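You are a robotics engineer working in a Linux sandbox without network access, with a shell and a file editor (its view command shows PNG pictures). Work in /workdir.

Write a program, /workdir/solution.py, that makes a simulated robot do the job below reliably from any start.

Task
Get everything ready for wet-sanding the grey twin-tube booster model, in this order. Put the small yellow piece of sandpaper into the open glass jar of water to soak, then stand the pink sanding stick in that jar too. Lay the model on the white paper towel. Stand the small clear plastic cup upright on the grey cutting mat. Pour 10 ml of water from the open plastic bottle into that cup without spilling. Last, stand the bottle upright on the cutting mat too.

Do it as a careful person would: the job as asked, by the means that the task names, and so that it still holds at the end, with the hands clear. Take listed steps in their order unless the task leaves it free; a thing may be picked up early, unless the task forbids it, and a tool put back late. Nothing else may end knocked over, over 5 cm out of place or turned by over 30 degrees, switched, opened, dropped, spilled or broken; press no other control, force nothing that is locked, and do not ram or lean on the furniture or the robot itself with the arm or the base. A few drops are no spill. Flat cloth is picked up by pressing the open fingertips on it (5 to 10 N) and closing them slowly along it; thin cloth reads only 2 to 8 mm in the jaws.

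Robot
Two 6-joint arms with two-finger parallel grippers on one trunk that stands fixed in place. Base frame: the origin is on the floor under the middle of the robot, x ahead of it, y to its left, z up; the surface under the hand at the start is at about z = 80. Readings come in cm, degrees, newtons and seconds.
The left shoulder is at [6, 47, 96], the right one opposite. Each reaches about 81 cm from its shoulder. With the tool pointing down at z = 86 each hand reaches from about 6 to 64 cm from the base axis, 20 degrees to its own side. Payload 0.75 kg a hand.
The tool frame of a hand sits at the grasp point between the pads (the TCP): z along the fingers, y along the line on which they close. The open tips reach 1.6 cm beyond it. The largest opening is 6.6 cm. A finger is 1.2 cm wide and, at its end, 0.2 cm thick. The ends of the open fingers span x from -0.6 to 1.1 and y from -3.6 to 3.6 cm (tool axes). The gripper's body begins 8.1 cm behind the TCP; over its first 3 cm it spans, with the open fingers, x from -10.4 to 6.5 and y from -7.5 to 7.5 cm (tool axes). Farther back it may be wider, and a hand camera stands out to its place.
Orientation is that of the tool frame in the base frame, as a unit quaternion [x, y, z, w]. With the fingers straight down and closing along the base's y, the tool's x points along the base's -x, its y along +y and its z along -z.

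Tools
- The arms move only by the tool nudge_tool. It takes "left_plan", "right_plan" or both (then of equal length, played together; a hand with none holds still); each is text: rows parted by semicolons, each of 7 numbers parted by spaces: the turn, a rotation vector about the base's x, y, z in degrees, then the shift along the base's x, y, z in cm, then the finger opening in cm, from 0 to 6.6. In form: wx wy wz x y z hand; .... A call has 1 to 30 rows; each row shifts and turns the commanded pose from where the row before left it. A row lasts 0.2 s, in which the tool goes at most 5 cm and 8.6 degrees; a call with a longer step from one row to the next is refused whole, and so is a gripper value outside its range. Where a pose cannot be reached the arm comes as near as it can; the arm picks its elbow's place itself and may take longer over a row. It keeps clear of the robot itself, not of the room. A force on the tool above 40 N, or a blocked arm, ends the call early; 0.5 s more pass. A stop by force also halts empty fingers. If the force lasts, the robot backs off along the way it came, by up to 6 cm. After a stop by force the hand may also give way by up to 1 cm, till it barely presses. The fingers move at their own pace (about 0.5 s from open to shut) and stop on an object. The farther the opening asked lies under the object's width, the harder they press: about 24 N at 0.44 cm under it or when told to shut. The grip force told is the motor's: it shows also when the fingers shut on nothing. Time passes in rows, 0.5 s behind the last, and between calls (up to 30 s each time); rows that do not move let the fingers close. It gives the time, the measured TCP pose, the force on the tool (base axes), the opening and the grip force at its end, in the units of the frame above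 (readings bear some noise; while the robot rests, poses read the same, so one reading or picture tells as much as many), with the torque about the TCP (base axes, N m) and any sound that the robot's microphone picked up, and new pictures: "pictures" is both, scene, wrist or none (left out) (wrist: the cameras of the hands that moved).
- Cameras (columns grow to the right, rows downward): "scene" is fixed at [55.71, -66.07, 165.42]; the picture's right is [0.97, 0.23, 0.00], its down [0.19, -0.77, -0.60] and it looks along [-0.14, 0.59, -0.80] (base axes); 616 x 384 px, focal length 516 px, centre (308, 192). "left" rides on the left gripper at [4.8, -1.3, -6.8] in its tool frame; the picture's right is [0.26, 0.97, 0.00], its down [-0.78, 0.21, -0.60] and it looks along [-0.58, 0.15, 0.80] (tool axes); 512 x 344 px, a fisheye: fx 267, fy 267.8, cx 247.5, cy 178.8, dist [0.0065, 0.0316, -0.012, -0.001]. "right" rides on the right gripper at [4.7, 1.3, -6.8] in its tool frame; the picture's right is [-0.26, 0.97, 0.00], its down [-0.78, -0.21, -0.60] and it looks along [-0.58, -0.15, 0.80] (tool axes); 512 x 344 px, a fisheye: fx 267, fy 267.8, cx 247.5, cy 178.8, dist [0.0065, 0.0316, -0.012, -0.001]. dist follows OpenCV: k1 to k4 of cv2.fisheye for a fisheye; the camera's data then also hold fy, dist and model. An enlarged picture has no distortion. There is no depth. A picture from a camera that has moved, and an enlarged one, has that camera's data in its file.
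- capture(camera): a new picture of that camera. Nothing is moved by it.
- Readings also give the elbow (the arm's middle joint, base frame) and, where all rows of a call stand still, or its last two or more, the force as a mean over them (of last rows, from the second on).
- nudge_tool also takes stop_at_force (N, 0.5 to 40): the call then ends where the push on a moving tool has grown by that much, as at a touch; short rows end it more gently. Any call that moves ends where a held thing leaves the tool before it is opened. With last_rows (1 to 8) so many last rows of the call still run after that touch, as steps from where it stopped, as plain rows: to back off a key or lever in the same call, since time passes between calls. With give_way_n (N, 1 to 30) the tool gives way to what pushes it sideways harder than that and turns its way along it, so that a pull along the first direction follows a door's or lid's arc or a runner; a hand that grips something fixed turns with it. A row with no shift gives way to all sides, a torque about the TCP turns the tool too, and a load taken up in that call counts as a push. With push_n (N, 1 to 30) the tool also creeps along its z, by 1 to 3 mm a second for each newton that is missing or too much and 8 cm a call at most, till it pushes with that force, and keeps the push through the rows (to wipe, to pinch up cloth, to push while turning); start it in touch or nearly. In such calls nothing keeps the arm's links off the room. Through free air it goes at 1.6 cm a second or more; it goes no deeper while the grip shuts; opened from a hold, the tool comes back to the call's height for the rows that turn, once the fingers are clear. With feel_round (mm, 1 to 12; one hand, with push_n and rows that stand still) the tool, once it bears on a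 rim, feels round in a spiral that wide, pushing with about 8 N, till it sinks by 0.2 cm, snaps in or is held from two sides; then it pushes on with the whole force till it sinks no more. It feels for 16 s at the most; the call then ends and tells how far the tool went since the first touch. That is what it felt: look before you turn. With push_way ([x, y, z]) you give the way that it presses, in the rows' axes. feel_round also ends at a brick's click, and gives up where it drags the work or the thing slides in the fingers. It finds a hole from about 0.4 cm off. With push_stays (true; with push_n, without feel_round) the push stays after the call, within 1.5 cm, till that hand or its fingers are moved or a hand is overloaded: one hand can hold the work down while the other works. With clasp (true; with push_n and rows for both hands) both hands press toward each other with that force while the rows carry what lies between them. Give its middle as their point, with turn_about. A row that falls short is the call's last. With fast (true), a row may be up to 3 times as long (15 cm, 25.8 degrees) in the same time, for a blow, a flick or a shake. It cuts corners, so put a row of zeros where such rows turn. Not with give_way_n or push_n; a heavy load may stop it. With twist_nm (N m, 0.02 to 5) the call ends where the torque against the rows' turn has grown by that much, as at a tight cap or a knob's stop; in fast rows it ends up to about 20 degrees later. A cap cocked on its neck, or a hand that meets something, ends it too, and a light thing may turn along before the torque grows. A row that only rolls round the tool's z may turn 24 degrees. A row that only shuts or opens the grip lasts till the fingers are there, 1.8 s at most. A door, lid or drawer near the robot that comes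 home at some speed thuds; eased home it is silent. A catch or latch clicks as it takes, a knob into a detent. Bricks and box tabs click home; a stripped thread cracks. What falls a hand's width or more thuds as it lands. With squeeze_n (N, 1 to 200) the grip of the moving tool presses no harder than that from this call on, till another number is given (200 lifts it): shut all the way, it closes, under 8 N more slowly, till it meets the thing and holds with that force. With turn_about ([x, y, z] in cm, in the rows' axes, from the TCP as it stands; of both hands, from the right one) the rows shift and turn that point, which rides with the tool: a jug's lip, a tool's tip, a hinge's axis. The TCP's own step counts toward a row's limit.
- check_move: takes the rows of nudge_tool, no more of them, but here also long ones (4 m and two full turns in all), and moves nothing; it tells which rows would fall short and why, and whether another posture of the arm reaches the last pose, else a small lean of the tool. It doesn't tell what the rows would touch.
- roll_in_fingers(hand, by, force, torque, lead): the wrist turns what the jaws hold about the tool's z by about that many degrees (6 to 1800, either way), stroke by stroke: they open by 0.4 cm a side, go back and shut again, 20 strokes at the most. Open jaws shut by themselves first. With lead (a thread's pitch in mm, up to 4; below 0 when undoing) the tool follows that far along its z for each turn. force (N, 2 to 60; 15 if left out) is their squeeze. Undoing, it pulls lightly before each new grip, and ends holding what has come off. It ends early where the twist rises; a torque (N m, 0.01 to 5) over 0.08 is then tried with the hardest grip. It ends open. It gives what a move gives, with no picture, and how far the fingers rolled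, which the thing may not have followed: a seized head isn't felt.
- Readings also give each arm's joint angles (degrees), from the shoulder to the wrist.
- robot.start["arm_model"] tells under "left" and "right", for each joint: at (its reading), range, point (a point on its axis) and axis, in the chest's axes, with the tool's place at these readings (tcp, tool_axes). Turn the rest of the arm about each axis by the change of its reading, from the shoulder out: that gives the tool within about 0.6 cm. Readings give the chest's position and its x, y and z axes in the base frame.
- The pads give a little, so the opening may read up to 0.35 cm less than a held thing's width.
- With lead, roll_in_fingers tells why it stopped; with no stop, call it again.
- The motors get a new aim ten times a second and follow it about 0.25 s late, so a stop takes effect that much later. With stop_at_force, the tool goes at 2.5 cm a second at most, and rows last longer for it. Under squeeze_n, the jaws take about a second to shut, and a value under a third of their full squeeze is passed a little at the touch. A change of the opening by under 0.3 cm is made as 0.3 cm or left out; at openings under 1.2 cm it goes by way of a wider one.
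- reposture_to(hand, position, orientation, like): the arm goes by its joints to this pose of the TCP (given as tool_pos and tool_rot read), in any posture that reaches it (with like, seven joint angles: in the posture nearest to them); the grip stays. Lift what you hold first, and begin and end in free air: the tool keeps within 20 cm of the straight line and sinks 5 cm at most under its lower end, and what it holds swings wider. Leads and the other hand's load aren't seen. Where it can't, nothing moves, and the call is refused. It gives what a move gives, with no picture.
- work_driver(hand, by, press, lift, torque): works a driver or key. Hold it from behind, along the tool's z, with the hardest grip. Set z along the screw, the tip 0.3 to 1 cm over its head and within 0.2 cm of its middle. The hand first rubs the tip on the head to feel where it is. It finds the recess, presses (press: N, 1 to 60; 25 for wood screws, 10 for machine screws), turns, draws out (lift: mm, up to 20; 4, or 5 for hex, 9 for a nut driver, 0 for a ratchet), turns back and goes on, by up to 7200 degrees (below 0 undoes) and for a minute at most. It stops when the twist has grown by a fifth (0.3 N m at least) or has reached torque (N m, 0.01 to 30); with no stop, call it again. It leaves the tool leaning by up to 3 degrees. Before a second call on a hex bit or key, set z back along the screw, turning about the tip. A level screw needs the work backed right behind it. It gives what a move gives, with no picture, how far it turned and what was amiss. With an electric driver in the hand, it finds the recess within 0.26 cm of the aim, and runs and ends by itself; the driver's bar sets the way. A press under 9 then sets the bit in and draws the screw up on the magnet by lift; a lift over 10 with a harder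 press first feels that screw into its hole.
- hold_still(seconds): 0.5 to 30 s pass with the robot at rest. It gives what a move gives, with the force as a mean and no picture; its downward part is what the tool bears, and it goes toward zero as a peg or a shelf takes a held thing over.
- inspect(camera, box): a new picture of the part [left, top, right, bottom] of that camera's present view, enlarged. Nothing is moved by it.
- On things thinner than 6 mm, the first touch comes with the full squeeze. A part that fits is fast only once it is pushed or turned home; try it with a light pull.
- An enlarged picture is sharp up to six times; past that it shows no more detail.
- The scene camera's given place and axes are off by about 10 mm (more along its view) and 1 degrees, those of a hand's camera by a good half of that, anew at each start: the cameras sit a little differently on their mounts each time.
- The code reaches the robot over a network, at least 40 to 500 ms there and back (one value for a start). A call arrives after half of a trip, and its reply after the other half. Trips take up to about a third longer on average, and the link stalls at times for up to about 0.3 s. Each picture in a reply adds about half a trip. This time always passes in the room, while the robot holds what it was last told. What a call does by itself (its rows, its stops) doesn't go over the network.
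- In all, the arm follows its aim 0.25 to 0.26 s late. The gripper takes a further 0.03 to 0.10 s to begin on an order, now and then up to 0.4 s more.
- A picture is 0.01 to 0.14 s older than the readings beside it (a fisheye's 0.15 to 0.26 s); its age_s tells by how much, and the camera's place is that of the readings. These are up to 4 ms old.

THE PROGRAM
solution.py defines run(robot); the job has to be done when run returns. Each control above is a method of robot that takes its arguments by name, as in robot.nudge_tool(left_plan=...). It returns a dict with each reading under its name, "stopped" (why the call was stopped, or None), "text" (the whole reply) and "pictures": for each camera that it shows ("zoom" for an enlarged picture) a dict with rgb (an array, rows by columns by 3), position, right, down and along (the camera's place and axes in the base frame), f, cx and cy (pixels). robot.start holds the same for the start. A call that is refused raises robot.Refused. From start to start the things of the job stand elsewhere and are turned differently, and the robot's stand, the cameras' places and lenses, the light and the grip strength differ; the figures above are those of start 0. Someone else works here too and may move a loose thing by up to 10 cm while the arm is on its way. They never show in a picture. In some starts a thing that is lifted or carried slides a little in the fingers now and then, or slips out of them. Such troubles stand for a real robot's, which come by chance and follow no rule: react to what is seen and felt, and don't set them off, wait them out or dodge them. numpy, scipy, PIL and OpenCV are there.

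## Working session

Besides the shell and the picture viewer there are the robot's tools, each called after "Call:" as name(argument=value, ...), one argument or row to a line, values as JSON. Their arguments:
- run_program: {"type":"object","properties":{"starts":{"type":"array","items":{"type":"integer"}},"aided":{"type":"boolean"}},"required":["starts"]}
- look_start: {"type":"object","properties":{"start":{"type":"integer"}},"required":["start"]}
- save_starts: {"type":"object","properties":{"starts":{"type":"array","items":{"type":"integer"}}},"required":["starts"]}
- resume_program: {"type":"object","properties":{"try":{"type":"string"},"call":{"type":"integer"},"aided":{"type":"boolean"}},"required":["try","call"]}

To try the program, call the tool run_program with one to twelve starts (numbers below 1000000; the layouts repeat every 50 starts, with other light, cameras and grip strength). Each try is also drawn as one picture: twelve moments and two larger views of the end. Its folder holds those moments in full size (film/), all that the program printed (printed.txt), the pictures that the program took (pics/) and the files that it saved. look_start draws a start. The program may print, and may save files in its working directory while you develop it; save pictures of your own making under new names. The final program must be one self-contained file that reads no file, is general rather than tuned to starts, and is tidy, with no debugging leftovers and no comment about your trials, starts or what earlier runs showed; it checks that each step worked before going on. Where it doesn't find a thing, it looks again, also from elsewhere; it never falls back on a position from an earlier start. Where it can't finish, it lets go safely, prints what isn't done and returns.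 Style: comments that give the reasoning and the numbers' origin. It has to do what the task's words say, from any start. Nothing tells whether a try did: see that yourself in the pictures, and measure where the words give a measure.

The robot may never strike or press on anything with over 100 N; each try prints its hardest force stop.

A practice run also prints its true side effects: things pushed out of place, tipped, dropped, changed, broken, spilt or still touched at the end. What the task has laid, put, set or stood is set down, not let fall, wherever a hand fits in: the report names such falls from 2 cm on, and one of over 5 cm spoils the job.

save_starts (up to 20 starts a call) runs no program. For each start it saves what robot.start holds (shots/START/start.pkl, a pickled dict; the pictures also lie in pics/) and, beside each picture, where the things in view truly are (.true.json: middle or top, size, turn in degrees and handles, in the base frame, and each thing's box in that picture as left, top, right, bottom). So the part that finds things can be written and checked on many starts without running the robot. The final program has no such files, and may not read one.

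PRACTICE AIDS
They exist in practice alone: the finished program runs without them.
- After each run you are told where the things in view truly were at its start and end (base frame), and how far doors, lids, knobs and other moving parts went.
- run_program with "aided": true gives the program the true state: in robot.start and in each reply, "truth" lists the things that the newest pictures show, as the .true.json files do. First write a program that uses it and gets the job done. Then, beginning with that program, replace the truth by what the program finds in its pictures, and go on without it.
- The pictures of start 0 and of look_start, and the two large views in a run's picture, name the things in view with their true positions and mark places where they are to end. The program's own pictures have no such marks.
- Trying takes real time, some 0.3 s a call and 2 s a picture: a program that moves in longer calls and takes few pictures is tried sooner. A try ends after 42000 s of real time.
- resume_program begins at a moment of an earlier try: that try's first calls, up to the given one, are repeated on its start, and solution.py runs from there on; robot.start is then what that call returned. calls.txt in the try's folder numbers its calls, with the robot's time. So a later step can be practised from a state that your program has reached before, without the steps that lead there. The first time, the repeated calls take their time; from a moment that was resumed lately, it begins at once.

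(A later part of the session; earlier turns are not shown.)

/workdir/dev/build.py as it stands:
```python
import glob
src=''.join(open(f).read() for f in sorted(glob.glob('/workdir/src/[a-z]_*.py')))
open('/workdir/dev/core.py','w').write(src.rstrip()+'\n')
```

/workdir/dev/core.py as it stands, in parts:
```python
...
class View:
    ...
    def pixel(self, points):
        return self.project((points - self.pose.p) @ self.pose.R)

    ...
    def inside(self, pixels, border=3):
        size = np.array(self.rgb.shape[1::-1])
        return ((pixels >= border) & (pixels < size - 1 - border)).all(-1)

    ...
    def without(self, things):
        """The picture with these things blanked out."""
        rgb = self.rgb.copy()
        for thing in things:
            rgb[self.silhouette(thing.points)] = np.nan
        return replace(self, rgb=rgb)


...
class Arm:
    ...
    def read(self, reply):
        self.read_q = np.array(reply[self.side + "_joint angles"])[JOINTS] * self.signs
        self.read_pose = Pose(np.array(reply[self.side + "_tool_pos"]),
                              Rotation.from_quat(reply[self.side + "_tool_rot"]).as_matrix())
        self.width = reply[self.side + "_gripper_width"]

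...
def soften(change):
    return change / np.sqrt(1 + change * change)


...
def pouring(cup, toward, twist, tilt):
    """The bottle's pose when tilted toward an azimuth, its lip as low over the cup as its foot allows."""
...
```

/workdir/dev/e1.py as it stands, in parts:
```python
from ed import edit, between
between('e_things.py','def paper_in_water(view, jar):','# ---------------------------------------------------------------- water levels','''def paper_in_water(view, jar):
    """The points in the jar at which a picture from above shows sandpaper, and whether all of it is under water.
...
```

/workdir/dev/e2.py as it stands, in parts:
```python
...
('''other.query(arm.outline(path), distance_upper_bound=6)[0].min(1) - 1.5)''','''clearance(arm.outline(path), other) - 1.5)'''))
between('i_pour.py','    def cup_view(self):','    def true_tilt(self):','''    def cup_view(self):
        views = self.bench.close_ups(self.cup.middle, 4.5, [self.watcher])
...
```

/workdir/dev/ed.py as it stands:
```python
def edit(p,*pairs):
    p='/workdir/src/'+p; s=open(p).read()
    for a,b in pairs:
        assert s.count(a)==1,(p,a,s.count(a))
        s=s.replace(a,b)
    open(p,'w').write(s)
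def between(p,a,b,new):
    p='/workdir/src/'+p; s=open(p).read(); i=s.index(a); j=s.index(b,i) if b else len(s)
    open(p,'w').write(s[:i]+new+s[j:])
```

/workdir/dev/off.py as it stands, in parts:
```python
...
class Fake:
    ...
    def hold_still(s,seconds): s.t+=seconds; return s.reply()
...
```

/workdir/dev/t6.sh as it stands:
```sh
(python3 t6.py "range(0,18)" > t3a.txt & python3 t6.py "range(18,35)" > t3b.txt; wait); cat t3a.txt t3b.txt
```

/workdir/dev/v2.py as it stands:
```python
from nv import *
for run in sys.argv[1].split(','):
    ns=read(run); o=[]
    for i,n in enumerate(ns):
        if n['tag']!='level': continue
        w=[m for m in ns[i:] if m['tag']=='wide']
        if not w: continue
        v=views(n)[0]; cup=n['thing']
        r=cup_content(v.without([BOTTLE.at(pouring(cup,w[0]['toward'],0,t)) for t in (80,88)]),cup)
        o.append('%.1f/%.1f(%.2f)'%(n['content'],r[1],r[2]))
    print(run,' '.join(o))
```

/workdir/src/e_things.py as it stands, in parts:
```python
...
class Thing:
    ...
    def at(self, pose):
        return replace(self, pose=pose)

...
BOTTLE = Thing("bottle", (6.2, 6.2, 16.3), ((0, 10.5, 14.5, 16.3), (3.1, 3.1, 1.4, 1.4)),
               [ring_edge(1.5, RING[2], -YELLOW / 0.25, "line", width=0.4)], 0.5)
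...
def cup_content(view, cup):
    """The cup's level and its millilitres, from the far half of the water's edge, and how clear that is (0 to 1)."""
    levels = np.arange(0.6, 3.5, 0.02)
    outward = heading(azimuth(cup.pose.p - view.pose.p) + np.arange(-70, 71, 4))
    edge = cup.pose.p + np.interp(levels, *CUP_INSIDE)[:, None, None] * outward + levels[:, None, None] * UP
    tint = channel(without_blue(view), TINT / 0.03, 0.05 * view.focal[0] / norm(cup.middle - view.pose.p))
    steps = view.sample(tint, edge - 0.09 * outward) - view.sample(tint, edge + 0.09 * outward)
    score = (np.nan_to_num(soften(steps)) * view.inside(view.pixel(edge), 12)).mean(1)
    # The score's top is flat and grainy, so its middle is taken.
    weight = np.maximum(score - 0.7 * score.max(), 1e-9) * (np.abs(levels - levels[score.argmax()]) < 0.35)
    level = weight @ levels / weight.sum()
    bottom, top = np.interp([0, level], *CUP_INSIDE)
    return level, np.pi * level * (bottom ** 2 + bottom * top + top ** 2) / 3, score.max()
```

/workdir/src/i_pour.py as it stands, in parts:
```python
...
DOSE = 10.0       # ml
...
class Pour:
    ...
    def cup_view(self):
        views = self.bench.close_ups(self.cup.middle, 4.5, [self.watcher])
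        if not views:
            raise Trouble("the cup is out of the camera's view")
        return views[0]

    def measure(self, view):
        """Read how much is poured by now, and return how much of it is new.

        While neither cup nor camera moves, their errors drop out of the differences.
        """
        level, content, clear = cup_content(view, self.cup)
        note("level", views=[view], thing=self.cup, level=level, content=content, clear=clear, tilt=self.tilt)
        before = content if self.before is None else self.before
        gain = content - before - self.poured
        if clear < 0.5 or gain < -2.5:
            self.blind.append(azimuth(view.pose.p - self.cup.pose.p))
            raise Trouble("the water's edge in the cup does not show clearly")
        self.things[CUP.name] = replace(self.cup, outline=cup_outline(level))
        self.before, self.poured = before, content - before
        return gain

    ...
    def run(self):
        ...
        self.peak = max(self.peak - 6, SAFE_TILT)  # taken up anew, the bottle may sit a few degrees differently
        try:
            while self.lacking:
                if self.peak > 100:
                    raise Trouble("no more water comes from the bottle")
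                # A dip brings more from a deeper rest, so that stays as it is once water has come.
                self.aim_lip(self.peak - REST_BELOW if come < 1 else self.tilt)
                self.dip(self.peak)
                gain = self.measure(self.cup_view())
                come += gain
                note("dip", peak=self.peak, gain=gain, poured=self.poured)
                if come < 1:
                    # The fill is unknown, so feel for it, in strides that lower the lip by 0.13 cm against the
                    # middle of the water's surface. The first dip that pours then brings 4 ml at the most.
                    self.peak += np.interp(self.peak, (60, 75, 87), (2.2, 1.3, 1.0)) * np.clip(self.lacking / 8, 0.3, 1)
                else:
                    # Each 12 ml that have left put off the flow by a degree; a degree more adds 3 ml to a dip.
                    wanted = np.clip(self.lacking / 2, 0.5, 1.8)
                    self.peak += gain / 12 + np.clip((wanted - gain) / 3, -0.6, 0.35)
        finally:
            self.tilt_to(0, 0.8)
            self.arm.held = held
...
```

```bash
cd /workdir/dev; python3 - <<'EOF'
from ed import edit
edit('e_things.py',('''    """The cup's level and its millilitres, from the far half of the water's edge, and how clear that is (0 to 1)."""
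''','''    """The cup's level and its millilitres, from the far half of the water's edge, and how clear that is (0 to 1).

    What is blanked out of the picture is passed over, as long as a third of that edge is left.
    """
'''),('''    score = (np.nan_to_num(soften(steps)) * view.inside(view.pixel(edge), 12)).mean(1)
''','''    shown = np.isfinite(steps) & view.inside(view.pixel(edge), 12)
    score = np.where(shown, soften(steps), 0).sum(1) / np.maximum(shown.sum(1), len(outward) / 3)
'''))
edit('i_pour.py',('''        While neither cup nor camera moves, their errors drop out of the differences.
        """
        level, content, clear = cup_content(view, self.cup)
''','''        While neither cup nor camera moves, their errors drop out of the differences. For that, what the bottle
        hides in pouring is left out of all readings alike.
        """
        tilted = [BOTTLE.at(pouring(self.cup, self.toward, self.twist, tilt)) for tilt in (80, 88)]
        level, content, clear = cup_content(view.without(tilted), self.cup)
'''),('''                gain = self.measure(self.cup_view())
                come += gain
''','''                gain = self.measure(self.cup_view())
                if DOSE - self.poured < 2:  # the readings that decide the dose are taken again on calmer water
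                    self.watcher.read(self.bench.robot.hold_still(seconds=3))
                    gain += self.measure(self.cup_view())
                come += gain
'''))
EOF
python3 build.py; python3 v2.py 044_101,044_104,044_105,044_113,044_117; sh t6.sh > t6_26.txt; cat t6_26.txt
```

```text
044_101 10.2/9.7(0.93) 10.9/10.8(0.82) 17.4/16.8(0.92) 19.8/19.3(0.91) 23.3/22.6(0.91) 21.7/21.2(0.92) 21.6/21.0(0.92) 21.3/20.9(0.91) 22.1/21.9(0.94) 21.9/21.6(0.93) 21.4/21.1(0.93) 21.4/21.1(0.93) 21.5/21.1(0.93) 21.5/21.2(0.93) 21.7/21.5(0.93) 21.7/21.3(0.93) 21.3/20.9(0.93) 21.3/20.9(0.93) 21.2/20.9(0.93) 21.6/21.3(0.93) 21.9/21.5(0.93) 21.7/21.4(0.93) 21.5/21.2(0.93) 21.1/21.2(0.93) 22.1/21.7(0.87) 21.7/21.5(0.87) 21.5/21.3(0.87) 21.7/21.3(0.87) 21.8/21.6(0.87) 21.9/21.5(0.87) 21.6/21.4(0.88) 21.6/21.3(0.87)
044_104 10.2/10.2(0.93) 10.3/10.3(0.92) 10.6/10.6(0.92) 14.2/14.2(0.94) 16.2/16.2(0.93) 16.5/16.5(0.92) 17.5/17.5(0.92) 19.5/19.5(0.92) 22.0/22.0(0.91) 22.7/22.7(0.92) 25.6/25.6(0.93)
044_105 10.2/10.2(0.92) 10.2/10.2(0.93) 10.2/10.2(0.93) 10.4/10.4(0.91) 12.2/12.2(0.90) 12.6/12.6(0.90) 13.7/13.7(0.89) 16.5/16.5(0.89) 18.0/18.0(0.88) 18.9/18.9(0.89) 20.7/20.7(0.90) 22.1/22.1(0.91) 24.4/24.4(0.93)
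044_113 10.1/10.1(0.92) 10.6/10.6(0.90) 10.3/10.3(0.90) 10.1/10.1(0.90) 10.3/10.3(0.88) 13.5/13.5(0.92) 15.2/15.2(0.89) 16.7/16.7(0.89) 18.2/18.2(0.90) 19.3/19.3(0.91) 21.7/21.7(0.92) 23.2/23.2(0.91) 24.7/24.6(0.90)
044_117 10.5/10.5(0.90) 11.1/11.1(0.70) 15.7/15.7(0.76) 18.6/18.6(0.78) 25.2/25.2(0.95)
0 [ 67. -15.] cup l40 w0.7 [-12.  18.] 2s| ottle l72 w0.6 pour 240 45 away 15 w0.6 elbow 57 wrist 25 ease 9.0 room 2.0 h7 5s| 
1 [ 67. -20.] cup r10 w0.2 [-13.  10.] 1s| ottle r72 w0.1 pour 320 45 away 170 w0.1 elbow 77 wrist 16 ease 4.8 room 2.0 h7 6s| 
2 [ 67. -15.] cup r20 w-0.5 [-12.   8.] 1s| RELAY ottle l72 w0.0  1s|  ottle r84 w0.2 pour 30 45 away 103 w0.2 elbow 37 wrist 48 ease 5.1 room 1.1 h7 19s| 
3 [ 67. -15.] cup l40 w0.8 [-12.  18.] 3s| ottle l72 w0.6 pour 240 45 away 15 w0.6 elbow 57 wrist 25 ease 9.0 room 2.0 h7 7s| 
4 [ 67. -20.] cup r30 w0.7 [-12.  13.] 4s| ottle l72 w0.0 pour 240 60 away 21 w0.0 elbow 36 wrist 13 ease 1.7 room 0.3 h8 2s| 
5 [ 67. -15.] cup l30 w0.6 [-12.  18.] 2s| ottle l78 w0.1 pour 30 -45 away 165 w0.1 elbow 60 wrist 18 ease 7.4 room 2.0 h7 4s| 
6 [ 67. -20.] cup l40 w0.2 [-13.  18.] 0s| ottle l84 w0.3 pour 350 -60 away 127 w0.3 elbow 47 wrist 36 ease 5.5 room 2.0 h9 5s| 
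7 [ 67. -20.] cup r40 w1.0 [-12.  13.] 1s| ottle r72 w0.5 pour 80 -60 away 53 w0.5 elbow 57 wrist 28 ease 7.5 room 1.9 h8 4s| 
8 [ 67. -15.] cup r10 w-0.7 [-13.   7.] 1s| ottle l72 w0.1 pour 230 60 away 11 w0.1 elbow 39 wrist 18 ease 3.1 room 0.3 h8 4s| 
9 [ 67. -15.] cup l30 w0.6 [-13.  18.] 4s| ottle l78 w0.1 pour 30 -45 away 164 w0.1 elbow 64 wrist 17 ease 6.2 room 1.9 h7 4s| 
10 [ 67. -15.] cup l30 w0.6 [-13.  18.] 1s| ottle l72 w0.6 pour 240 45 away 14 w0.6 elbow 61 wrist 23 ease 10.3 room 2.0 h7 6s| 
11 [ 67. -20.] cup r40 w1.0 [-12.  13.] 3s| ottle l78 w0.1 pour 250 75 away 31 w0.1 elbow 50 wrist 21 ease 3.8 room 0.2 h7 5s| 
12 [ 67. -15.] cup r10 w-0.8 [-13.   7.] 0s| ottle l72 w0.1 pour 230 60 away 11 w0.1 elbow 40 wrist 17 ease 3.4 room 0.5 h7 5s| 
13 [ 72. -20.] cup l50 w0.0 [-13.  16.] 0s| ottle r78 w0.1 pour 330 45 away 166 w0.1 elbow 52 wrist 20 ease 8.7 room 1.0 h7 1s| 
14 [ 67. -15.] cup r50 w0.5 [-12.  18.] 1s| ottle l84 w-0.0 pour 230 45 away 5 w-0.0 elbow 43 wrist 21 ease 2.8 room 0.5 h7 5s| 
15 [ 67. -15.] cup r30 w0.9 [-12.   7.] 3s| ottle r65 w0.7 pour 120 -45 away 12 w0.7 elbow 64 wrist 25 ease 11.3 room 1.9 h7 6s| 
16 [ 67. -15.] cup l50 w0.5 [-12.  18.] 0s| ottle l72 w0.6 pour 240 45 away 15 w0.6 elbow 57 wrist 25 ease 9.0 room 2.0 h7 4s| 
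17 [ 67. -15.] cup l30 w0.6 [-12.  18.] 0s| ottle l72 w0.6 pour 240 45 away 15 w0.6 elbow 57 wrist 25 ease 9.0 room 2.0 h7 4s| 
18 [ 67. -15.] cup l40 w0.8 [-12.  18.] 2s| ottle l72 w0.6 pour 240 45 away 15 w0.6 elbow 57 wrist 25 ease 9.0 room 2.0 h7 4s| 
19 [ 67. -15.] cup r10 w-0.5 [-13.   7.] 0s| ottle r65 w0.7 pour 120 -45 away 11 w0.7 elbow 69 wrist 23 ease 12.0 room 1.9 h7 6s| 
20 [ 67. -15.] cup l40 w0.8 [-12.  18.] 2s| ottle l72 w0.6 pour 240 45 away 15 w0.6 elbow 57 wrist 25 ease 9.0 room 2.0 h7 9s| 
21 [ 67. -15.] cup l40 w0.8 [-12.  18.] 1s| ottle l72 w0.6 pour 240 45 away 15 w0.6 elbow 57 wrist 25 ease 9.0 room 2.0 h7 5s| 
22 [ 72. -20.] cup r30 w0.5 [-13.  13.] 1s| ottle r72 w0.1 pour 330 45 away 164 w0.1 elbow 55 wrist 18 ease 7.2 room 2.0 h7 2s| 
23 [ 67. -20.] cup l50 w0.4 [-12.  16.] 1s| ottle r72 w0.6 pour 120 -45 away 14 w0.6 elbow 59 wrist 24 ease 9.3 room 2.0 h7 6s| 
24 [ 67. -15.] cup r30 w0.8 [-12.   8.] 1s| ottle r72 w0.1 pour 320 45 away 173 w0.1 elbow 66 wrist 21 ease 9.6 room 1.0 h7 5s| 
25 [ 67. -10.] cup l30 w1.0 [-12.  18.] 3s| ottle l72 w0.6 pour 240 45 away 12 w0.6 elbow 66 wrist 20 ease 8.6 room 2.0 h7 7s| 
26 [ 72. -20.] cup r30 w0.5 [-13.  13.] 0s| ottle r72 w0.1 pour 120 -45 away 14 w0.1 elbow 52 wrist 25 ease 7.0 room 0.8 h7 2s| 
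27 [ 67. -15.] cup r30 w0.5 [-12.   7.] 2s| ottle r65 w-0.1 pour 120 -45 away 12 w-0.1 elbow 64 wrist 26 ease 11.5 room 0.5 h8 16s| 
28 [ 67. -20.] cup r10 w0.1 [-13.  10.] 1s| ottle l78 w0.1 pour 230 60 away 12 w0.1 elbow 36 wrist 15 ease 2.7 room 0.9 h7 5s| 
29 [ 72. -20.] cup r30 w0.5 [-13.  13.] 1s| ottle l78 w-0.1 pour 30 -60 away 173 w-0.1 elbow 30 wrist 15 ease 1.3 room 1.8 h7 1s| 
30 [ 67. -10.] cup r40 w0.2 [-12.  13.] 1s| ottle r65 w0.1 pour 330 60 away 168 w0.1 elbow 47 wrist 16 ease 4.6 room 0.6 h7 9s| 
31 [ 72. -20.] cup r30 w0.5 [-13.  13.] 0s| ottle l84 w-0.0 pour 260 75 away 43 w-0.0 elbow 37 wrist 30 ease 0.8 room 0.3 h9 1s| 
32 [ 67. -15.] cup l20 w0.0 [-13.  19.] 0s| ottle l72 w0.7 pour 240 45 away 13 w0.7 elbow 65 wrist 21 ease 9.9 room 2.0 h7 6s| 
33 [ 67. -15.] cup l40 w0.8 [-12.  18.] 4s| ottle l72 w0.6 pour 240 45 away 15 w0.6 elbow 57 wrist 25 ease 9.0 room 2.0 h7 7s| 
34 [ 72. -20.] cup r30 w0.5 [-13.  13.] 0s| ottle r72 w0.6 pour 110 -45 away 24 w0.6 elbow 55 wrist 24 ease 9.1 room 1.7 h8 3s| 
```

```bash
cd /workdir; cp dev/wrapper.py solution.py; cat solution.py
```

```text
import sys; sys.path.insert(0,'/workdir/dev')
import core, harness
def run(robot):
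    core.run(harness.spy(robot))
```

Call:
run_program(
  starts=[151,155,159,163,172,174,179,180,156,161,164,181],
  aided=true,
)

```text
start 151: the program ran to its end; ended at 498 s after 350 calls; force stops 0; side effects: none; picture: runs/045_start151/film.png
truly, at the start (base frame, cm): curled sandpaper middle [33.5, -21.5, 80.2], its own corners [[33.5, -18.6, 80.0], [30.8, -22.6, 80.0], [33.6, -24.4, 80.0], [36.2, -20.4, 80.0]], 100% lying open; rinse jar middle [44.6, -23.8, 83.7], turned -1.0 degrees; fine sanding stick middle [27.1, 0.3, 80.4], turned -149.0 degrees; twin booster model middle [60.3, -15.4, 81.8], turned -126.0 degrees; paper towel middle [41.0, -42.0, 80.0], its own corners [[32.4, -28.6, 80.3], [34.1, -56.4, 80.1], [49.6, -55.5, 80.0], [47.9, -27.6, 80.3]], 100% lying open; water cup middle [39.1, -4.8, 81.9], turned -44.0 degrees; cutting mat top [67.5, -14.0, 80.2], turned -90.0 degrees; water bottle middle [34.8, 11.2, 88.1], turned -74.0 degrees; unpainted model wing middle [55.0, 17.5, 80.2], turned -95.0 degrees; stirring stick middle [51.5, 27.0, 80.1], turned -87.0 degrees; black clamp handle middle [62.5, 10.5, 80.7], turned to -0.0 degrees (shut 0.0, open 40.0); spring clamp middle [63.7, 11.7, 80.6], turned -52.0 degrees
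truly, at the end (base frame, cm): curled sandpaper middle [44.8, -23.9, 81.2], its own corners [[42.8, -25.8, 81.8], [47.2, -24.2, 81.0], [46.8, -22.7, 80.6], [42.3, -23.0, 80.4]], 72% lying open; rinse jar middle [44.6, -23.8, 83.7], turned -1.0 degrees; fine sanding stick middle [45.0, -25.3, 87.0], turned -72.0 degrees; twin booster model middle [40.9, -41.9, 81.7], turned -86.0 degrees; paper towel middle [41.0, -42.0, 80.0], its own corners [[32.4, -28.6, 80.3], [34.1, -56.4, 80.1], [49.6, -55.5, 80.0], [47.9, -27.6, 80.3]], 100% lying open; water cup middle [54.1, -12.0, 82.1], turned -7.0 degrees; cutting mat top [67.5, -14.0, 80.2], turned -90.0 degrees; water bottle middle [55.8, -3.6, 88.3], turned -95.0 degrees; paint shaker plug middle [35.0, 60.3, 88.0], turned 0.0 degrees
truly, parts that move: black clamp handle turns from 0 (shut) to 40 (open) degrees: -0 at the start, -0 to -0 on the way, -0 at the end; shaker switch turns from -13 (shut) to 13 (open) degrees: -13 at the start, -13 to -13 on the way, -13 at the end; booth fan switch turns from -13 (shut) to 13 (open) degrees: -13 at the start, -13 to -13 on the way, -13 at the end
calibrated on 5 + 6 pictures, to 0.25 px
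done: sandpaper into the jar
done: sanding stick into the jar
done: model onto the towel
done: cup onto the mat
poured 10.1 ml
done: 10 ml into the cup, bottle onto the mat

start 155: the program ran to its end; ended at 548 s after 377 calls; force stops 0; side effects: none; picture: runs/045_start155/film.png
truly, at the start (base frame, cm): curled sandpaper middle [33.5, -16.5, 80.2], its own corners [[33.5, -13.6, 80.0], [30.8, -17.6, 80.0], [33.6, -19.4, 80.0], [36.2, -15.4, 80.0]], 100% lying open; rinse jar middle [43.2, -17.6, 83.7], turned -145.0 degrees; fine sanding stick middle [27.5, 7.4, 80.4], turned 102.0 degrees; twin booster model middle [60.3, -10.3, 81.8], turned -126.0 degrees; paper towel middle [41.0, -37.0, 80.0], its own corners [[32.4, -23.5, 80.3], [34.1, -51.4, 80.1], [49.6, -50.5, 80.0], [47.9, -22.6, 80.3]], 100% lying open; water cup middle [41.8, -2.7, 81.9], turned 63.0 degrees; cutting mat top [67.5, -9.0, 80.2], turned -90.0 degrees; water bottle middle [46.5, 19.4, 88.1], turned -85.0 degrees; unpainted model wing middle [55.0, 22.5, 80.2], turned -95.0 degrees; stirring stick middle [51.5, 32.0, 80.1], turned -87.0 degrees; black clamp handle middle [62.5, 15.5, 80.7], turned to -0.0 degrees (shut 0.0, open 40.0); spring clamp middle [63.7, 16.7, 80.6], turned -52.0 degrees
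truly, at the end (base frame, cm): curled sandpaper middle [43.3, -17.6, 80.8], its own corners [[41.3, -19.4, 80.4], [45.7, -18.1, 80.7], [45.3, -16.1, 80.6], [40.9, -16.4, 80.4]], 80% lying open; rinse jar middle [43.2, -17.6, 83.7], turned -145.0 degrees; fine sanding stick middle [44.0, -19.2, 87.4], turned 118.0 degrees; twin booster model middle [41.0, -36.5, 81.7], turned -86.0 degrees; paper towel middle [41.0, -37.0, 80.0], its own corners [[32.5, -23.5, 80.4], [34.1, -51.4, 80.1], [49.6, -50.5, 80.0], [47.9, -22.6, 80.3]], 100% lying open; water cup middle [55.7, 2.9, 82.1], turned 113.0 degrees; cutting mat top [67.5, -9.0, 80.2], turned -90.0 degrees; water bottle middle [55.5, -5.2, 88.3], turned -142.0 degrees
truly, parts that move: black clamp handle turns from 0 (shut) to 40 (open) degrees: -0 at the start, -0 to -0 on the way, -0 at the end; shaker switch turns from -13 (shut) to 13 (open) degrees: -13 at the start, -13 to -13 on the way, -13 at the end; shaker jar holder turns from -50 (shut) to 50 (open) degrees: 0 at the start, 0 to 0 on the way, 0 at the end
calibrated on 6 + 6 pictures, to 0.29 px
done: sandpaper into the jar
done: sanding stick into the jar
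done: model onto the towel
done: cup onto the mat
poured 10.3 ml
done: 10 ml into the cup, bottle onto the mat

start 159: the program ran to its end; ended at 517 s after 353 calls; force stops 0; side effects: none; picture: runs/045_start159/film.png
truly, at the start (base frame, cm): curled sandpaper middle [33.5, -16.5, 80.2], its own corners [[33.5, -13.6, 80.0], [30.8, -17.6, 80.0], [33.6, -19.4, 80.0], [36.2, -15.4, 80.0]], 100% lying open; rinse jar middle [44.9, -18.0, 83.7], turned 4.0 degrees; fine sanding stick middle [32.2, 3.4, 80.4], turned 92.0 degrees; twin booster model middle [60.3, -10.3, 81.8], turned -126.0 degrees; paper towel middle [41.0, -37.0, 80.0], its own corners [[32.4, -23.5, 80.3], [34.1, -51.4, 80.1], [49.6, -50.5, 80.0], [47.9, -22.6, 80.3]], 100% lying open; water cup middle [45.2, -1.8, 81.9], turned -47.0 degrees; cutting mat top [67.5, -9.0, 80.2], turned -90.0 degrees; water bottle middle [45.1, 18.1, 88.1], turned 29.0 degrees; unpainted model wing middle [55.0, 22.5, 80.2], turned -95.0 degrees; stirring stick middle [51.5, 32.0, 80.1], turned -87.0 degrees
truly, at the end (base frame, cm): curled sandpaper middle [45.1, -18.0, 80.9], its own corners [[43.5, -20.3, 80.8], [47.5, -17.9, 80.4], [46.8, -16.2, 80.5], [42.4, -17.5, 80.7]], 78% lying open; rinse jar middle [44.9, -18.0, 83.7], turned 4.0 degrees; fine sanding stick middle [43.8, -16.9, 87.1], turned -46.0 degrees; twin booster model middle [40.9, -36.6, 81.7], turned -86.0 degrees; paper towel middle [41.0, -37.0, 80.0], its own corners [[32.4, -23.6, 80.4], [34.1, -51.4, 80.1], [49.6, -50.5, 80.0], [47.9, -22.6, 80.3]], 100% lying open; water cup middle [54.1, 2.9, 82.1], turned -31.0 degrees; cutting mat top [67.5, -9.0, 80.2], turned -90.0 degrees; water bottle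 middle [55.8, -5.3, 88.3], turned -13.0 degrees
truly, parts that move: black clamp handle turns from 0 (shut) to 40 (open) degrees: -0 at the start, -0 to -0 on the way, -0 at the end; shaker jar holder turns from -50 (shut) to 50 (open) degrees: 0 at the start, 0 to 0 on the way, 0 at the end; shaker switch turns from -13 (shut) to 13 (open) degrees: -13 at the start, -13 to -13 on the way, -13 at the end
calibrated on 6 + 6 pictures, to 0.27 px
done: sandpaper into the jar
done: sanding stick into the jar
done: model onto the towel
done: cup onto the mat
poured 9.6 ml
done: 10 ml into the cup, bottle onto the mat

start 163: the program ran to its end; ended at 756 s after 483 calls; force stops 0; side effects: none; picture: runs/045_start163/film.png
truly, at the start (base frame, cm): curled sandpaper middle [38.5, -21.5, 80.2], its own corners [[38.5, -18.6, 80.0], [35.8, -22.6, 80.0], [38.6, -24.4, 80.0], [41.2, -20.4, 80.0]], 100% lying open; rinse jar middle [40.1, -10.5, 83.7], turned -76.0 degrees; fine sanding stick middle [30.4, -1.6, 80.4], turned -120.0 degrees; twin booster model middle [65.3, -15.4, 81.8], turned -126.0 degrees; paper towel middle [46.0, -42.0, 80.0], its own corners [[37.4, -28.6, 80.3], [39.1, -56.4, 80.1], [54.6, -55.5, 80.0], [52.9, -27.6, 80.3]], 100% lying open; water cup middle [41.3, -0.4, 81.9], turned -2.0 degrees; cutting mat top [72.5, -14.0, 80.2], turned -90.0 degrees; water bottle middle [48.0, 15.2, 88.1], turned -130.0 degrees; unpainted model wing middle [60.0, 17.5, 80.2], turned -95.0 degrees; stirring stick middle [56.5, 27.0, 80.1], turned -87.0 degrees
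truly, at the end (base frame, cm): curled sandpaper middle [40.1, -10.4, 81.1], its own corners [[38.5, -12.6, 80.4], [42.7, -10.6, 81.2], [41.9, -8.8, 81.3], [37.6, -9.5, 80.4]], 85% lying open; rinse jar middle [40.0, -10.5, 83.7], turned -76.0 degrees; fine sanding stick middle [41.8, -11.9, 88.1], turned -38.0 degrees; twin booster model middle [46.3, -41.9, 81.7], turned -85.0 degrees; paper towel middle [46.0, -42.0, 80.0], its own corners [[37.4, -28.6, 80.4], [39.1, -56.5, 80.1], [54.6, -55.5, 80.0], [52.9, -27.6, 80.3]], 100% lying open; water cup middle [59.0, -0.5, 82.1], turned -5.0 degrees; cutting mat top [72.5, -14.0, 80.2], turned -90.0 degrees; water bottle middle [48.5, 14.3, 88.1], turned -131.0 degrees; paint shaker plug middle [40.0, 60.3, 88.0], turned 0.0 degrees
truly, parts that move: shaker switch turns from -13 (shut) to 13 (open) degrees: -13 at the start, -13 to -13 on the way, -13 at the end; black clamp handle turns from 0 (shut) to 40 (open) degrees: -0 at the start, -0 to -0 on the way, -0 at the end; shaker jar holder turns from -50 (shut) to 50 (open) degrees: 0 at the start, 0 to 0 on the way, 0 at the end; booth fan switch turns from -13 (shut) to 13 (open) degrees: -13 at the start, -13 to -13 on the way, -13 at the end
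calibrated on 5 + 6 pictures, to 0.35 px
done: sandpaper into the jar
done: sanding stick into the jar
done: model onto the towel
done: cup onto the mat
poured 9.3 ml
trying again, as the bottle cannot be brought to its place as it is held
trying again, as the bottle cannot be brought to its place as it is held
trying again, as the bottle cannot be brought to its place as it is held
trying again, as the bottle cannot be brought to its place as it is held
giving up, as 4 tries with the bottle failed
not done: 10 ml into the cup, bottle onto the mat

start 172: the program ran to its end; ended at 515 s after 358 calls; force stops 0; side effects: none; picture: runs/045_start172/film.png
truly, at the start (base frame, cm): curled sandpaper middle [38.5, -21.5, 80.2], its own corners [[38.5, -18.6, 80.0], [35.8, -22.6, 80.0], [38.6, -24.4, 80.0], [41.2, -20.4, 80.0]], 100% lying open; rinse jar middle [50.2, -21.5, 83.7], turned -113.0 degrees; fine sanding stick middle [29.8, -15.2, 80.4], turned -119.0 degrees; twin booster model middle [65.3, -15.4, 81.8], turned -126.0 degrees; paper towel middle [46.0, -42.0, 80.0], its own corners [[37.4, -28.6, 80.3], [39.1, -56.4, 80.1], [54.6, -55.5, 80.0], [52.9, -27.6, 80.3]], 100% lying open; water cup middle [45.0, -7.5, 81.9], turned -152.0 degrees; cutting mat top [72.5, -14.0, 80.2], turned -90.0 degrees; water bottle middle [40.3, 7.4, 88.1], turned -24.0 degrees; unpainted model wing middle [60.0, 17.5, 80.2], turned -95.0 degrees; stirring stick middle [56.5, 27.0, 80.1], turned -87.0 degrees
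truly, at the end (base frame, cm): curled sandpaper middle [50.2, -21.7, 81.6], its own corners [[48.2, -23.3, 82.6], [52.7, -22.3, 81.7], [52.3, -20.9, 80.8], [47.9, -20.8, 80.6]], 63% lying open; rinse jar middle [50.2, -21.5, 83.7], turned -113.0 degrees; fine sanding stick middle [51.0, -22.8, 87.0], turned -59.0 degrees; twin booster model middle [46.0, -41.9, 81.7], turned -87.0 degrees; paper towel middle [46.0, -42.0, 80.0], its own corners [[37.4, -28.6, 80.4], [39.1, -56.4, 80.1], [54.6, -55.5, 80.0], [52.9, -27.6, 80.3]], 100% lying open; water cup middle [59.0, -6.9, 82.1], turned -114.0 degrees; cutting mat top [72.5, -14.0, 80.2], turned -90.0 degrees; water bottle middle [63.9, -14.8, 88.3], turned -75.0 degrees; paint shaker plug middle [40.0, 60.3, 88.0], turned 0.0 degrees
truly, parts that move: black clamp handle turns from 0 (shut) to 40 (open) degrees: -0 at the start, -0 to -0 on the way, -0 at the end; shaker jar holder turns from -50 (shut) to 50 (open) degrees: 0 at the start, 0 to 0 on the way, 0 at the end; shaker switch turns from -13 (shut) to 13 (open) degrees: -13 at the start, -13 to -13 on the way, -13 at the end; booth fan switch turns from -13 (shut) to 13 (open) degrees: -13 at the start, -13 to -13 on the way, -13 at the end
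calibrated on 5 + 6 pictures, to 0.32 px
done: sandpaper into the jar
done: sanding stick into the jar
done: model onto the towel
done: cup onto the mat
poured 9.9 ml
done: 10 ml into the cup, bottle onto the mat

start 174: the program ran to its end; ended at 493 s after 356 calls; force stops 0; side effects: none; picture: runs/045_start174/film.png
truly, at the start (base frame, cm): curled sandpaper middle [33.5, -16.5, 80.2], its own corners [[33.5, -13.6, 80.0], [30.8, -17.6, 80.0], [33.6, -19.4, 80.0], [36.2, -15.4, 80.0]], 100% lying open; rinse jar middle [40.1, -13.7, 83.7], turned 95.0 degrees; fine sanding stick middle [29.2, 1.3, 80.4], turned 5.0 degrees; twin booster model middle [60.3, -10.4, 81.8], turned -126.0 degrees; paper towel middle [41.0, -37.0, 80.0], its own corners [[32.4, -23.6, 80.3], [34.1, -51.4, 80.1], [49.6, -50.5, 80.0], [47.9, -22.6, 80.3]], 100% lying open; water cup middle [46.5, 0.7, 81.9], turned 119.0 degrees; cutting mat top [67.5, -9.0, 80.2], turned -90.0 degrees; water bottle middle [40.4, 9.9, 88.1], turned 86.0 degrees; unpainted model wing middle [55.0, 22.5, 80.2], turned -95.0 degrees; cutting mat middle [67.2, -14.9, 80.1], turned -90.0 degrees; black clamp handle middle [62.5, 15.5, 80.7], turned to -0.0 degrees (shut 0.0, open 40.0); stirring stick middle [51.5, 32.0, 80.1], turned -87.0 degrees
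truly, at the end (base frame, cm): curled sandpaper middle [40.2, -13.7, 80.8], its own corners [[38.6, -15.9, 80.5], [42.7, -13.5, 80.5], [42.0, -12.1, 80.7], [37.6, -13.2, 80.4]], 75% lying open; rinse jar middle [40.1, -13.7, 83.7], turned 95.0 degrees; fine sanding stick middle [41.1, -15.1, 87.4], turned 126.0 degrees; twin booster model middle [41.1, -36.3, 81.7], turned -88.0 degrees; paper towel middle [41.0, -37.0, 80.0], its own corners [[32.5, -23.6, 80.4], [34.1, -51.4, 80.1], [49.6, -50.5, 80.0], [47.9, -22.6, 80.3]], 100% lying open; water cup middle [55.7, -6.7, 82.1], turned 98.0 degrees; cutting mat top [67.5, -9.0, 80.2], turned -90.0 degrees; water bottle middle [55.7, 1.4, 88.3], turned 71.0 degrees
truly, parts that move: black clamp handle turns from 0 (shut) to 40 (open) degrees: -0 at the start, -0 to -0 on the way, -0 at the end; shaker switch turns from -13 (shut) to 13 (open) degrees: -13 at the start, -13 to -13 on the way, -13 at the end
calibrated on 6 + 6 pictures, to 0.29 px
done: sandpaper into the jar
done: sanding stick into the jar
done: model onto the towel
done: cup onto the mat
poured 9.7 ml
done: 10 ml into the cup, bottle onto the mat

start 179: the program ran to its end; ended at 480 s after 289 calls; force stops 0; side effects: none; picture: runs/045_start179/film.png
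truly, at the start (base frame, cm): curled sandpaper middle [38.5, -21.5, 80.2], its own corners [[38.5, -18.6, 80.0], [35.8, -22.6, 80.0], [38.6, -24.4, 80.0], [41.2, -20.4, 80.0]], 100% lying open; rinse jar middle [46.0, -23.5, 83.7], turned -160.0 degrees; fine sanding stick middle [34.4, -14.7, 80.4], turned 15.0 degrees; twin booster model middle [65.3, -15.4, 81.8], turned -126.0 degrees; paper towel middle [46.0, -42.0, 80.0], its own corners [[37.4, -28.6, 80.3], [39.1, -56.4, 80.1], [54.6, -55.5, 80.0], [52.9, -27.6, 80.3]], 100% lying open; water cup middle [44.1, -4.6, 81.9], turned -40.0 degrees; cutting mat top [72.5, -14.0, 80.2], turned -90.0 degrees; water bottle middle [41.9, 18.5, 88.1], turned 99.0 degrees; display base middle [63.0, -52.5, 81.0], turned -90.0 degrees; unpainted model wing middle [60.0, 17.5, 80.2], turned -95.0 degrees; cutting mat middle [72.2, -19.9, 80.1], turned -90.0 degrees; stirring stick middle [56.5, 27.0, 80.1], turned -87.0 degrees
truly, at the end (base frame, cm): rinse jar middle [46.0, -23.4, 83.7], turned -161.0 degrees; fine sanding stick middle [46.7, -25.3, 87.8], turned 111.0 degrees; twin booster model middle [66.0, -15.1, 81.8], turned -125.0 degrees; paper towel middle [46.0, -42.0, 80.0], its own corners [[37.4, -28.6, 80.3], [39.1, -56.4, 80.1], [54.6, -55.5, 80.0], [52.9, -27.6, 80.3]], 100% lying open; water cup middle [44.1, -4.6, 81.9], turned -40.0 degrees; cutting mat top [72.5, -14.0, 80.2], turned -90.0 degrees; water bottle middle [41.9, 18.5, 88.1], turned 99.0 degrees; paint shaker plug middle [40.0, 60.3, 88.0], turned 0.0 degrees
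truly, parts that move: shaker switch turns from -13 (shut) to 13 (open) degrees: -13 at the start, -13 to -13 on the way, -13 at the end; black clamp handle turns from 0 (shut) to 40 (open) degrees: -0 at the start, -0 to -0 on the way, -0 at the end; booth fan switch turns from -13 (shut) to 13 (open) degrees: -13 at the start, -13 to -13 on the way, -13 at the end; booth light switch turns from -13 (shut) to 13 (open) degrees: -13 at the start, -13 to -13 on the way, -13 at the end
calibrated on 5 + 6 pictures, to 0.26 px
done: sandpaper into the jar
done: sanding stick into the jar
trying again, as the right arm has no free way
trying again, as the right arm has no free way
trying again, as the right arm has no free way
trying again, as the right arm has no free way
giving up, as 4 tries with the model failed
not done: model onto the towel; cup onto the mat; 10 ml into the cup, bottle onto the mat

start 180: the program ran to its end; ended at 546 s after 364 calls; force stops 0; side effects: none; picture: runs/045_start180/film.png
truly, at the start (base frame, cm): curled sandpaper middle [33.5, -11.5, 80.2], its own corners [[33.5, -8.6, 80.0], [30.8, -12.6, 80.0], [33.6, -14.4, 80.0], [36.2, -10.4, 80.0]], 100% lying open; rinse jar middle [44.2, -8.3, 83.7], turned 64.0 degrees; fine sanding stick middle [28.2, 11.6, 80.4], turned 114.0 degrees; twin booster model middle [60.3, -5.4, 81.8], turned -126.0 degrees; paper towel middle [41.0, -32.0, 80.0], its own corners [[32.4, -18.6, 80.3], [34.1, -46.4, 80.1], [49.6, -45.5, 80.0], [47.9, -17.6, 80.3]], 100% lying open; water cup middle [45.6, 3.1, 81.9], turned -2.0 degrees; cutting mat top [67.5, -4.0, 80.2], turned -90.0 degrees; water bottle middle [45.4, 12.8, 88.1], turned -171.0 degrees; unpainted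 model wing middle [55.0, 27.5, 80.2], turned -95.0 degrees
truly, at the end (base frame, cm): curled sandpaper middle [44.4, -8.4, 80.8], its own corners [[42.0, -9.7, 80.6], [46.6, -9.4, 80.4], [46.8, -7.7, 80.7], [42.3, -6.6, 80.5]], 80% lying open; rinse jar middle [44.2, -8.3, 83.7], turned 64.0 degrees; fine sanding stick middle [43.6, -9.8, 87.2], turned 69.0 degrees; twin booster model middle [40.8, -31.8, 81.7], turned -89.0 degrees; paper towel middle [40.9, -32.1, 80.0], its own corners [[32.5, -18.5, 80.4], [33.7, -46.4, 80.1], [49.2, -45.7, 80.0], [47.9, -17.8, 80.3]], 100% lying open; water cup middle [53.8, 3.1, 82.1], turned 28.0 degrees; cutting mat top [67.5, -4.0, 80.2], turned -90.0 degrees; water bottle middle [59.1, -5.1, 88.3], turned 136.0 degrees
truly, parts that move: black clamp handle turns from 0 (shut) to 40 (open) degrees: -0 at the start, -0 to -0 on the way, -0 at the end; shaker switch turns from -13 (shut) to 13 (open) degrees: -13 at the start, -13 to -13 on the way, -13 at the end; booth fan switch turns from -13 (shut) to 13 (open) degrees: -13 at the start, -13 to -13 on the way, -13 at the end; booth light switch turns from -13 (shut) to 13 (open) degrees: -13 at the start, -13 to -13 on the way, -13 at the end
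calibrated on 5 + 6 pictures, to 0.32 px
done: sandpaper into the jar
done: sanding stick into the jar
done: model onto the towel
done: cup onto the mat
poured 9.5 ml
done: 10 ml into the cup, bottle onto the mat

start 156: the program ran to its end; ended at 541 s after 358 calls; force stops 0; side effects: none; picture: runs/045_start156/film.png
truly, at the start (base frame, cm): curled sandpaper middle [33.5, -21.5, 80.2], its own corners [[33.5, -18.6, 80.0], [30.8, -22.6, 80.0], [33.6, -24.4, 80.0], [36.2, -20.4, 80.0]], 100% lying open; rinse jar middle [42.5, -20.3, 83.7], turned 56.0 degrees; fine sanding stick middle [25.7, -10.1, 80.4], turned 147.0 degrees; twin booster model middle [60.3, -15.4, 81.8], turned -126.0 degrees; paper towel middle [41.0, -42.0, 80.0], its own corners [[32.4, -28.6, 80.3], [34.1, -56.4, 80.1], [49.6, -55.5, 80.0], [47.9, -27.6, 80.3]], 100% lying open; water cup middle [45.5, 7.7, 81.9], turned 171.0 degrees; cutting mat top [67.5, -14.0, 80.2], turned -90.0 degrees; water bottle middle [41.9, -4.6, 88.1], turned -100.0 degrees; unpainted model wing middle [55.0, 17.5, 80.2], turned -95.0 degrees; stirring stick middle [51.5, 27.0, 80.1], turned -87.0 degrees; black clamp handle middle [62.5, 10.5, 80.7], turned to -0.0 degrees (shut 0.0, open 40.0)
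truly, at the end (base frame, cm): curled sandpaper middle [42.6, -20.2, 80.8], its own corners [[40.6, -22.1, 80.4], [45.1, -20.9, 80.8], [44.7, -19.0, 81.0], [40.2, -19.0, 80.4]], 83% lying open; rinse jar middle [42.5, -20.3, 83.7], turned 56.0 degrees; fine sanding stick middle [44.0, -21.9, 87.9], turned 132.0 degrees; twin booster model middle [41.1, -41.6, 81.7], turned -86.0 degrees; paper towel middle [41.0, -42.0, 80.0], its own corners [[32.5, -28.5, 80.4], [34.1, -56.4, 80.1], [49.6, -55.5, 80.0], [47.9, -27.6, 80.3]], 100% lying open; water cup middle [54.1, -2.1, 82.1], turned -149.0 degrees; cutting mat top [67.5, -14.0, 80.2], turned -90.0 degrees; water bottle middle [62.1, -2.2, 88.3], turned -72.0 degrees; paint shaker plug middle [35.0, 60.3, 88.0], turned 0.0 degrees
truly, parts that move: black clamp handle turns from 0 (shut) to 40 (open) degrees: -0 at the start, -0 to -0 on the way, -0 at the end; shaker jar holder turns from -50 (shut) to 50 (open) degrees: 0 at the start, 0 to 0 on the way, 0 at the end; shaker switch turns from -13 (shut) to 13 (open) degrees: -13 at the start, -13 to -13 on the way, -13 at the end; booth fan switch turns from -13 (shut) to 13 (open) degrees: -13 at the start, -13 to -13 on the way, -13 at the end
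calibrated on 5 + 6 pictures, to 0.30 px
done: sandpaper into the jar
done: sanding stick into the jar
done: model onto the towel
done: cup onto the mat
poured 9.7 ml
done: 10 ml into the cup, bottle onto the mat

start 161: the program ran to its end; ended at 533 s after 344 calls; force stops 0; side effects: none; picture: runs/045_start161/film.png
truly, at the start (base frame, cm): curled sandpaper middle [33.5, -21.5, 80.2], its own corners [[33.5, -18.6, 80.0], [30.8, -22.6, 80.0], [33.6, -24.4, 80.0], [36.2, -20.4, 80.0]], 100% lying open; rinse jar middle [42.1, -20.3, 83.7], turned 118.0 degrees; fine sanding stick middle [25.3, -9.7, 80.4], turned 89.0 degrees; twin booster model middle [60.3, -15.3, 81.8], turned -126.0 degrees; paper towel middle [41.0, -42.0, 80.0], its own corners [[32.4, -28.5, 80.3], [34.1, -56.4, 80.1], [49.6, -55.5, 80.0], [47.9, -27.6, 80.3]], 100% lying open; water cup middle [33.7, -11.9, 81.9], turned 149.0 degrees; cutting mat top [67.5, -14.0, 80.2], turned -90.0 degrees; water bottle middle [38.4, -2.6, 88.1], turned -105.0 degrees; paint shaker plug middle [35.0, 60.3, 88.0], turned 0.0 degrees; reflector lamp plug middle [46.5, 60.3, 88.0], turned 0.0 degrees; paint shaker cord middle [46.6, 50.4, 80.7]; reflector lamp cord middle [50.8, 56.0, 80.9]; shaker jar holder middle [66.5, 40.0, 87.2], turned to 0.0 degrees (shut -50.0, open 50.0); reflector lamp switch middle [63.1, 56.2, 82.6], turned to 13.0 degrees (shut -13.0, open 13.0); coarse sanding stick middle [57.5, 32.0, 80.4], turned -93.0 degrees; stirring stick middle [51.5, 27.0, 80.1], turned -87.0 degrees
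truly, at the end (base frame, cm): curled sandpaper middle [42.0, -20.6, 81.6], its own corners [[40.1, -22.0, 83.0], [44.5, -21.0, 81.7], [44.0, -19.6, 80.6], [39.5, -20.3, 80.5]], 52% lying open; rinse jar middle [42.1, -20.3, 83.7], turned 118.0 degrees; fine sanding stick middle [42.9, -21.6, 87.0], turned 120.0 degrees; twin booster model middle [41.1, -41.6, 81.7], turned -86.0 degrees; paper towel middle [41.0, -42.0, 80.0], its own corners [[32.5, -28.5, 80.4], [34.1, -56.4, 80.1], [49.6, -55.5, 80.0], [47.9, -27.6, 80.3]], 100% lying open; water cup middle [55.6, -6.7, 82.1], turned -163.0 degrees; cutting mat top [67.5, -14.0, 80.2], turned -90.0 degrees; water bottle middle [58.9, -0.7, 88.3], turned -108.0 degrees; paint shaker plug middle [35.0, 60.3, 88.0], turned 0.0 degrees
truly, parts that move: shaker jar holder turns from -50 (shut) to 50 (open) degrees: 0 at the start, 0 to 0 on the way, 0 at the end; reflector lamp switch turns from -13 (shut) to 13 (open) degrees: 13 at the start, 13 to 13 on the way, 13 at the end; black clamp handle turns from 0 (shut) to 40 (open) degrees: -0 at the start, -0 to -0 on the way, -0 at the end; booth fan switch turns from -13 (shut) to 13 (open) degrees: -13 at the start, -13 to -13 on the way, -13 at the end
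calibrated on 6 + 6 pictures, to 0.28 px
done: sandpaper into the jar
done: sanding stick into the jar
done: model onto the towel
done: cup onto the mat
poured 9.6 ml
done: 10 ml into the cup, bottle onto the mat

start 164: the program ran to its end; ended at 549 s after 364 calls; force stops 0; side effects: none; picture: runs/045_start164/film.png
truly, at the start (base frame, cm): curled sandpaper middle [33.5, -16.5, 80.2], its own corners [[33.5, -13.6, 80.0], [30.8, -17.6, 80.0], [33.6, -19.4, 80.0], [36.2, -15.4, 80.0]], 100% lying open; rinse jar middle [38.0, -6.2, 83.7], turned 121.0 degrees; fine sanding stick middle [25.6, 7.7, 80.4], turned 140.0 degrees; twin booster model middle [60.3, -10.3, 81.8], turned -126.0 degrees; paper towel middle [41.0, -37.0, 80.0], its own corners [[32.4, -23.5, 80.3], [34.1, -51.4, 80.1], [49.6, -50.5, 80.0], [47.9, -22.6, 80.3]], 100% lying open; water cup middle [46.9, 7.5, 81.9], turned -63.0 degrees; cutting mat top [67.5, -9.0, 80.2], turned -90.0 degrees; water bottle middle [45.6, 15.8, 88.1], turned -88.0 degrees; unpainted model wing middle [55.0, 22.5, 80.2], turned -95.0 degrees; stirring stick middle [51.5, 32.0, 80.1], turned -87.0 degrees; cutting mat middle [67.2, -14.9, 80.1], turned -90.0 degrees; black clamp handle middle [62.5, 15.5, 80.7], turned to -0.0 degrees (shut 0.0, open 40.0)
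truly, at the end (base frame, cm): curled sandpaper middle [38.1, -6.2, 80.9], its own corners [[36.7, -8.5, 80.4], [40.6, -5.9, 80.8], [39.7, -4.4, 80.8], [35.5, -5.6, 80.7]], 79% lying open; rinse jar middle [38.0, -6.2, 83.7], turned 121.0 degrees; fine sanding stick middle [39.3, -7.2, 87.2], turned 142.0 degrees; twin booster model middle [41.0, -36.9, 81.7], turned -85.0 degrees; paper towel middle [41.0, -37.0, 80.0], its own corners [[32.4, -23.6, 80.4], [34.2, -51.5, 80.1], [49.7, -50.5, 80.0], [47.8, -22.6, 80.3]], 100% lying open; water cup middle [54.1, 3.0, 82.1], turned -96.0 degrees; cutting mat top [67.5, -9.0, 80.2], turned -90.0 degrees; water bottle middle [55.6, -5.3, 88.3], turned -135.0 degrees
truly, parts that move: black clamp handle turns from 0 (shut) to 40 (open) degrees: -0 at the start, -0 to -0 on the way, -0 at the end; shaker jar holder turns from -50 (shut) to 50 (open) degrees: 0 at the start, 0 to 0 on the way, 0 at the end; shaker switch turns from -13 (shut) to 13 (open) degrees: -13 at the start, -13 to -13 on the way, -13 at the end; booth fan switch turns from -13 (shut) to 13 (open) degrees: -13 at the start, -13 to -13 on the way, -13 at the end
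calibrated on 6 + 6 pictures, to 0.32 px
done: sandpaper into the jar
done: sanding stick into the jar
done: model onto the towel
done: cup onto the mat
poured 9.5 ml
done: 10 ml into the cup, bottle onto the mat

start 181: the program ran to its end; ended at 540 s after 350 calls; force stops 0; side effects: none; picture: runs/045_start181/film.png
truly, at the start (base frame, cm): curled sandpaper middle [38.5, -21.5, 80.2], its own corners [[38.5, -18.6, 80.0], [35.8, -22.6, 80.0], [38.6, -24.4, 80.0], [41.2, -20.4, 80.0]], 100% lying open; rinse jar middle [39.7, -12.9, 83.7], turned 117.0 degrees; fine sanding stick middle [30.3, -15.5, 80.4], turned 83.0 degrees; twin booster model middle [65.3, -15.3, 81.8], turned -126.0 degrees; paper towel middle [46.0, -42.0, 80.0], its own corners [[37.4, -28.5, 80.3], [39.1, -56.4, 80.1], [54.6, -55.5, 80.0], [52.9, -27.6, 80.3]], 100% lying open; water cup middle [43.4, -4.5, 81.9], turned -114.0 degrees; cutting mat top [72.5, -14.0, 80.2], turned -90.0 degrees; water bottle middle [45.8, 16.2, 88.1], turned -66.0 degrees; unpainted model wing middle [60.0, 17.5, 80.2], turned -95.0 degrees; stirring stick middle [56.5, 27.0, 80.1], turned -87.0 degrees
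truly, at the end (base frame, cm): rinse jar middle [39.7, -12.9, 83.7], turned 117.0 degrees; fine sanding stick middle [40.4, -14.2, 87.0], turned 119.0 degrees; twin booster model middle [46.2, -41.3, 81.7], turned -85.0 degrees; paper towel middle [46.0, -42.0, 80.0], its own corners [[37.4, -28.6, 80.3], [39.2, -56.5, 80.1], [54.6, -55.5, 80.0], [52.8, -27.6, 80.3]], 100% lying open; water cup middle [59.0, -6.9, 82.1], turned -67.0 degrees; cutting mat top [72.5, -14.0, 80.2], turned -90.0 degrees; water bottle middle [62.3, -0.7, 88.3], turned -116.0 degrees; paint shaker plug middle [40.0, 60.3, 88.0], turned 0.0 degrees
truly, parts that move: shaker switch turns from -13 (shut) to 13 (open) degrees: -13 at the start, -13 to -13 on the way, -13 at the end; black clamp handle turns from 0 (shut) to 40 (open) degrees: -0 at the start, -0 to -0 on the way, -0 at the end; booth fan switch turns from -13 (shut) to 13 (open) degrees: -13 at the start, -13 to -13 on the way, -13 at the end; booth light switch turns from -13 (shut) to 13 (open) degrees: -13 at the start, -13 to -13 on the way, -13 at the end; shaker jar holder turns from -50 (shut) to 50 (open) degrees: 0 at the start, 0 to 0 on the way, 0 at the end
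calibrated on 5 + 6 pictures, to 0.28 px
done: sandpaper into the jar
done: sanding stick into the jar
done: model onto the towel
done: cup onto the mat
poured 11.1 ml
done: 10 ml into the cup, bottle onto the mat
```

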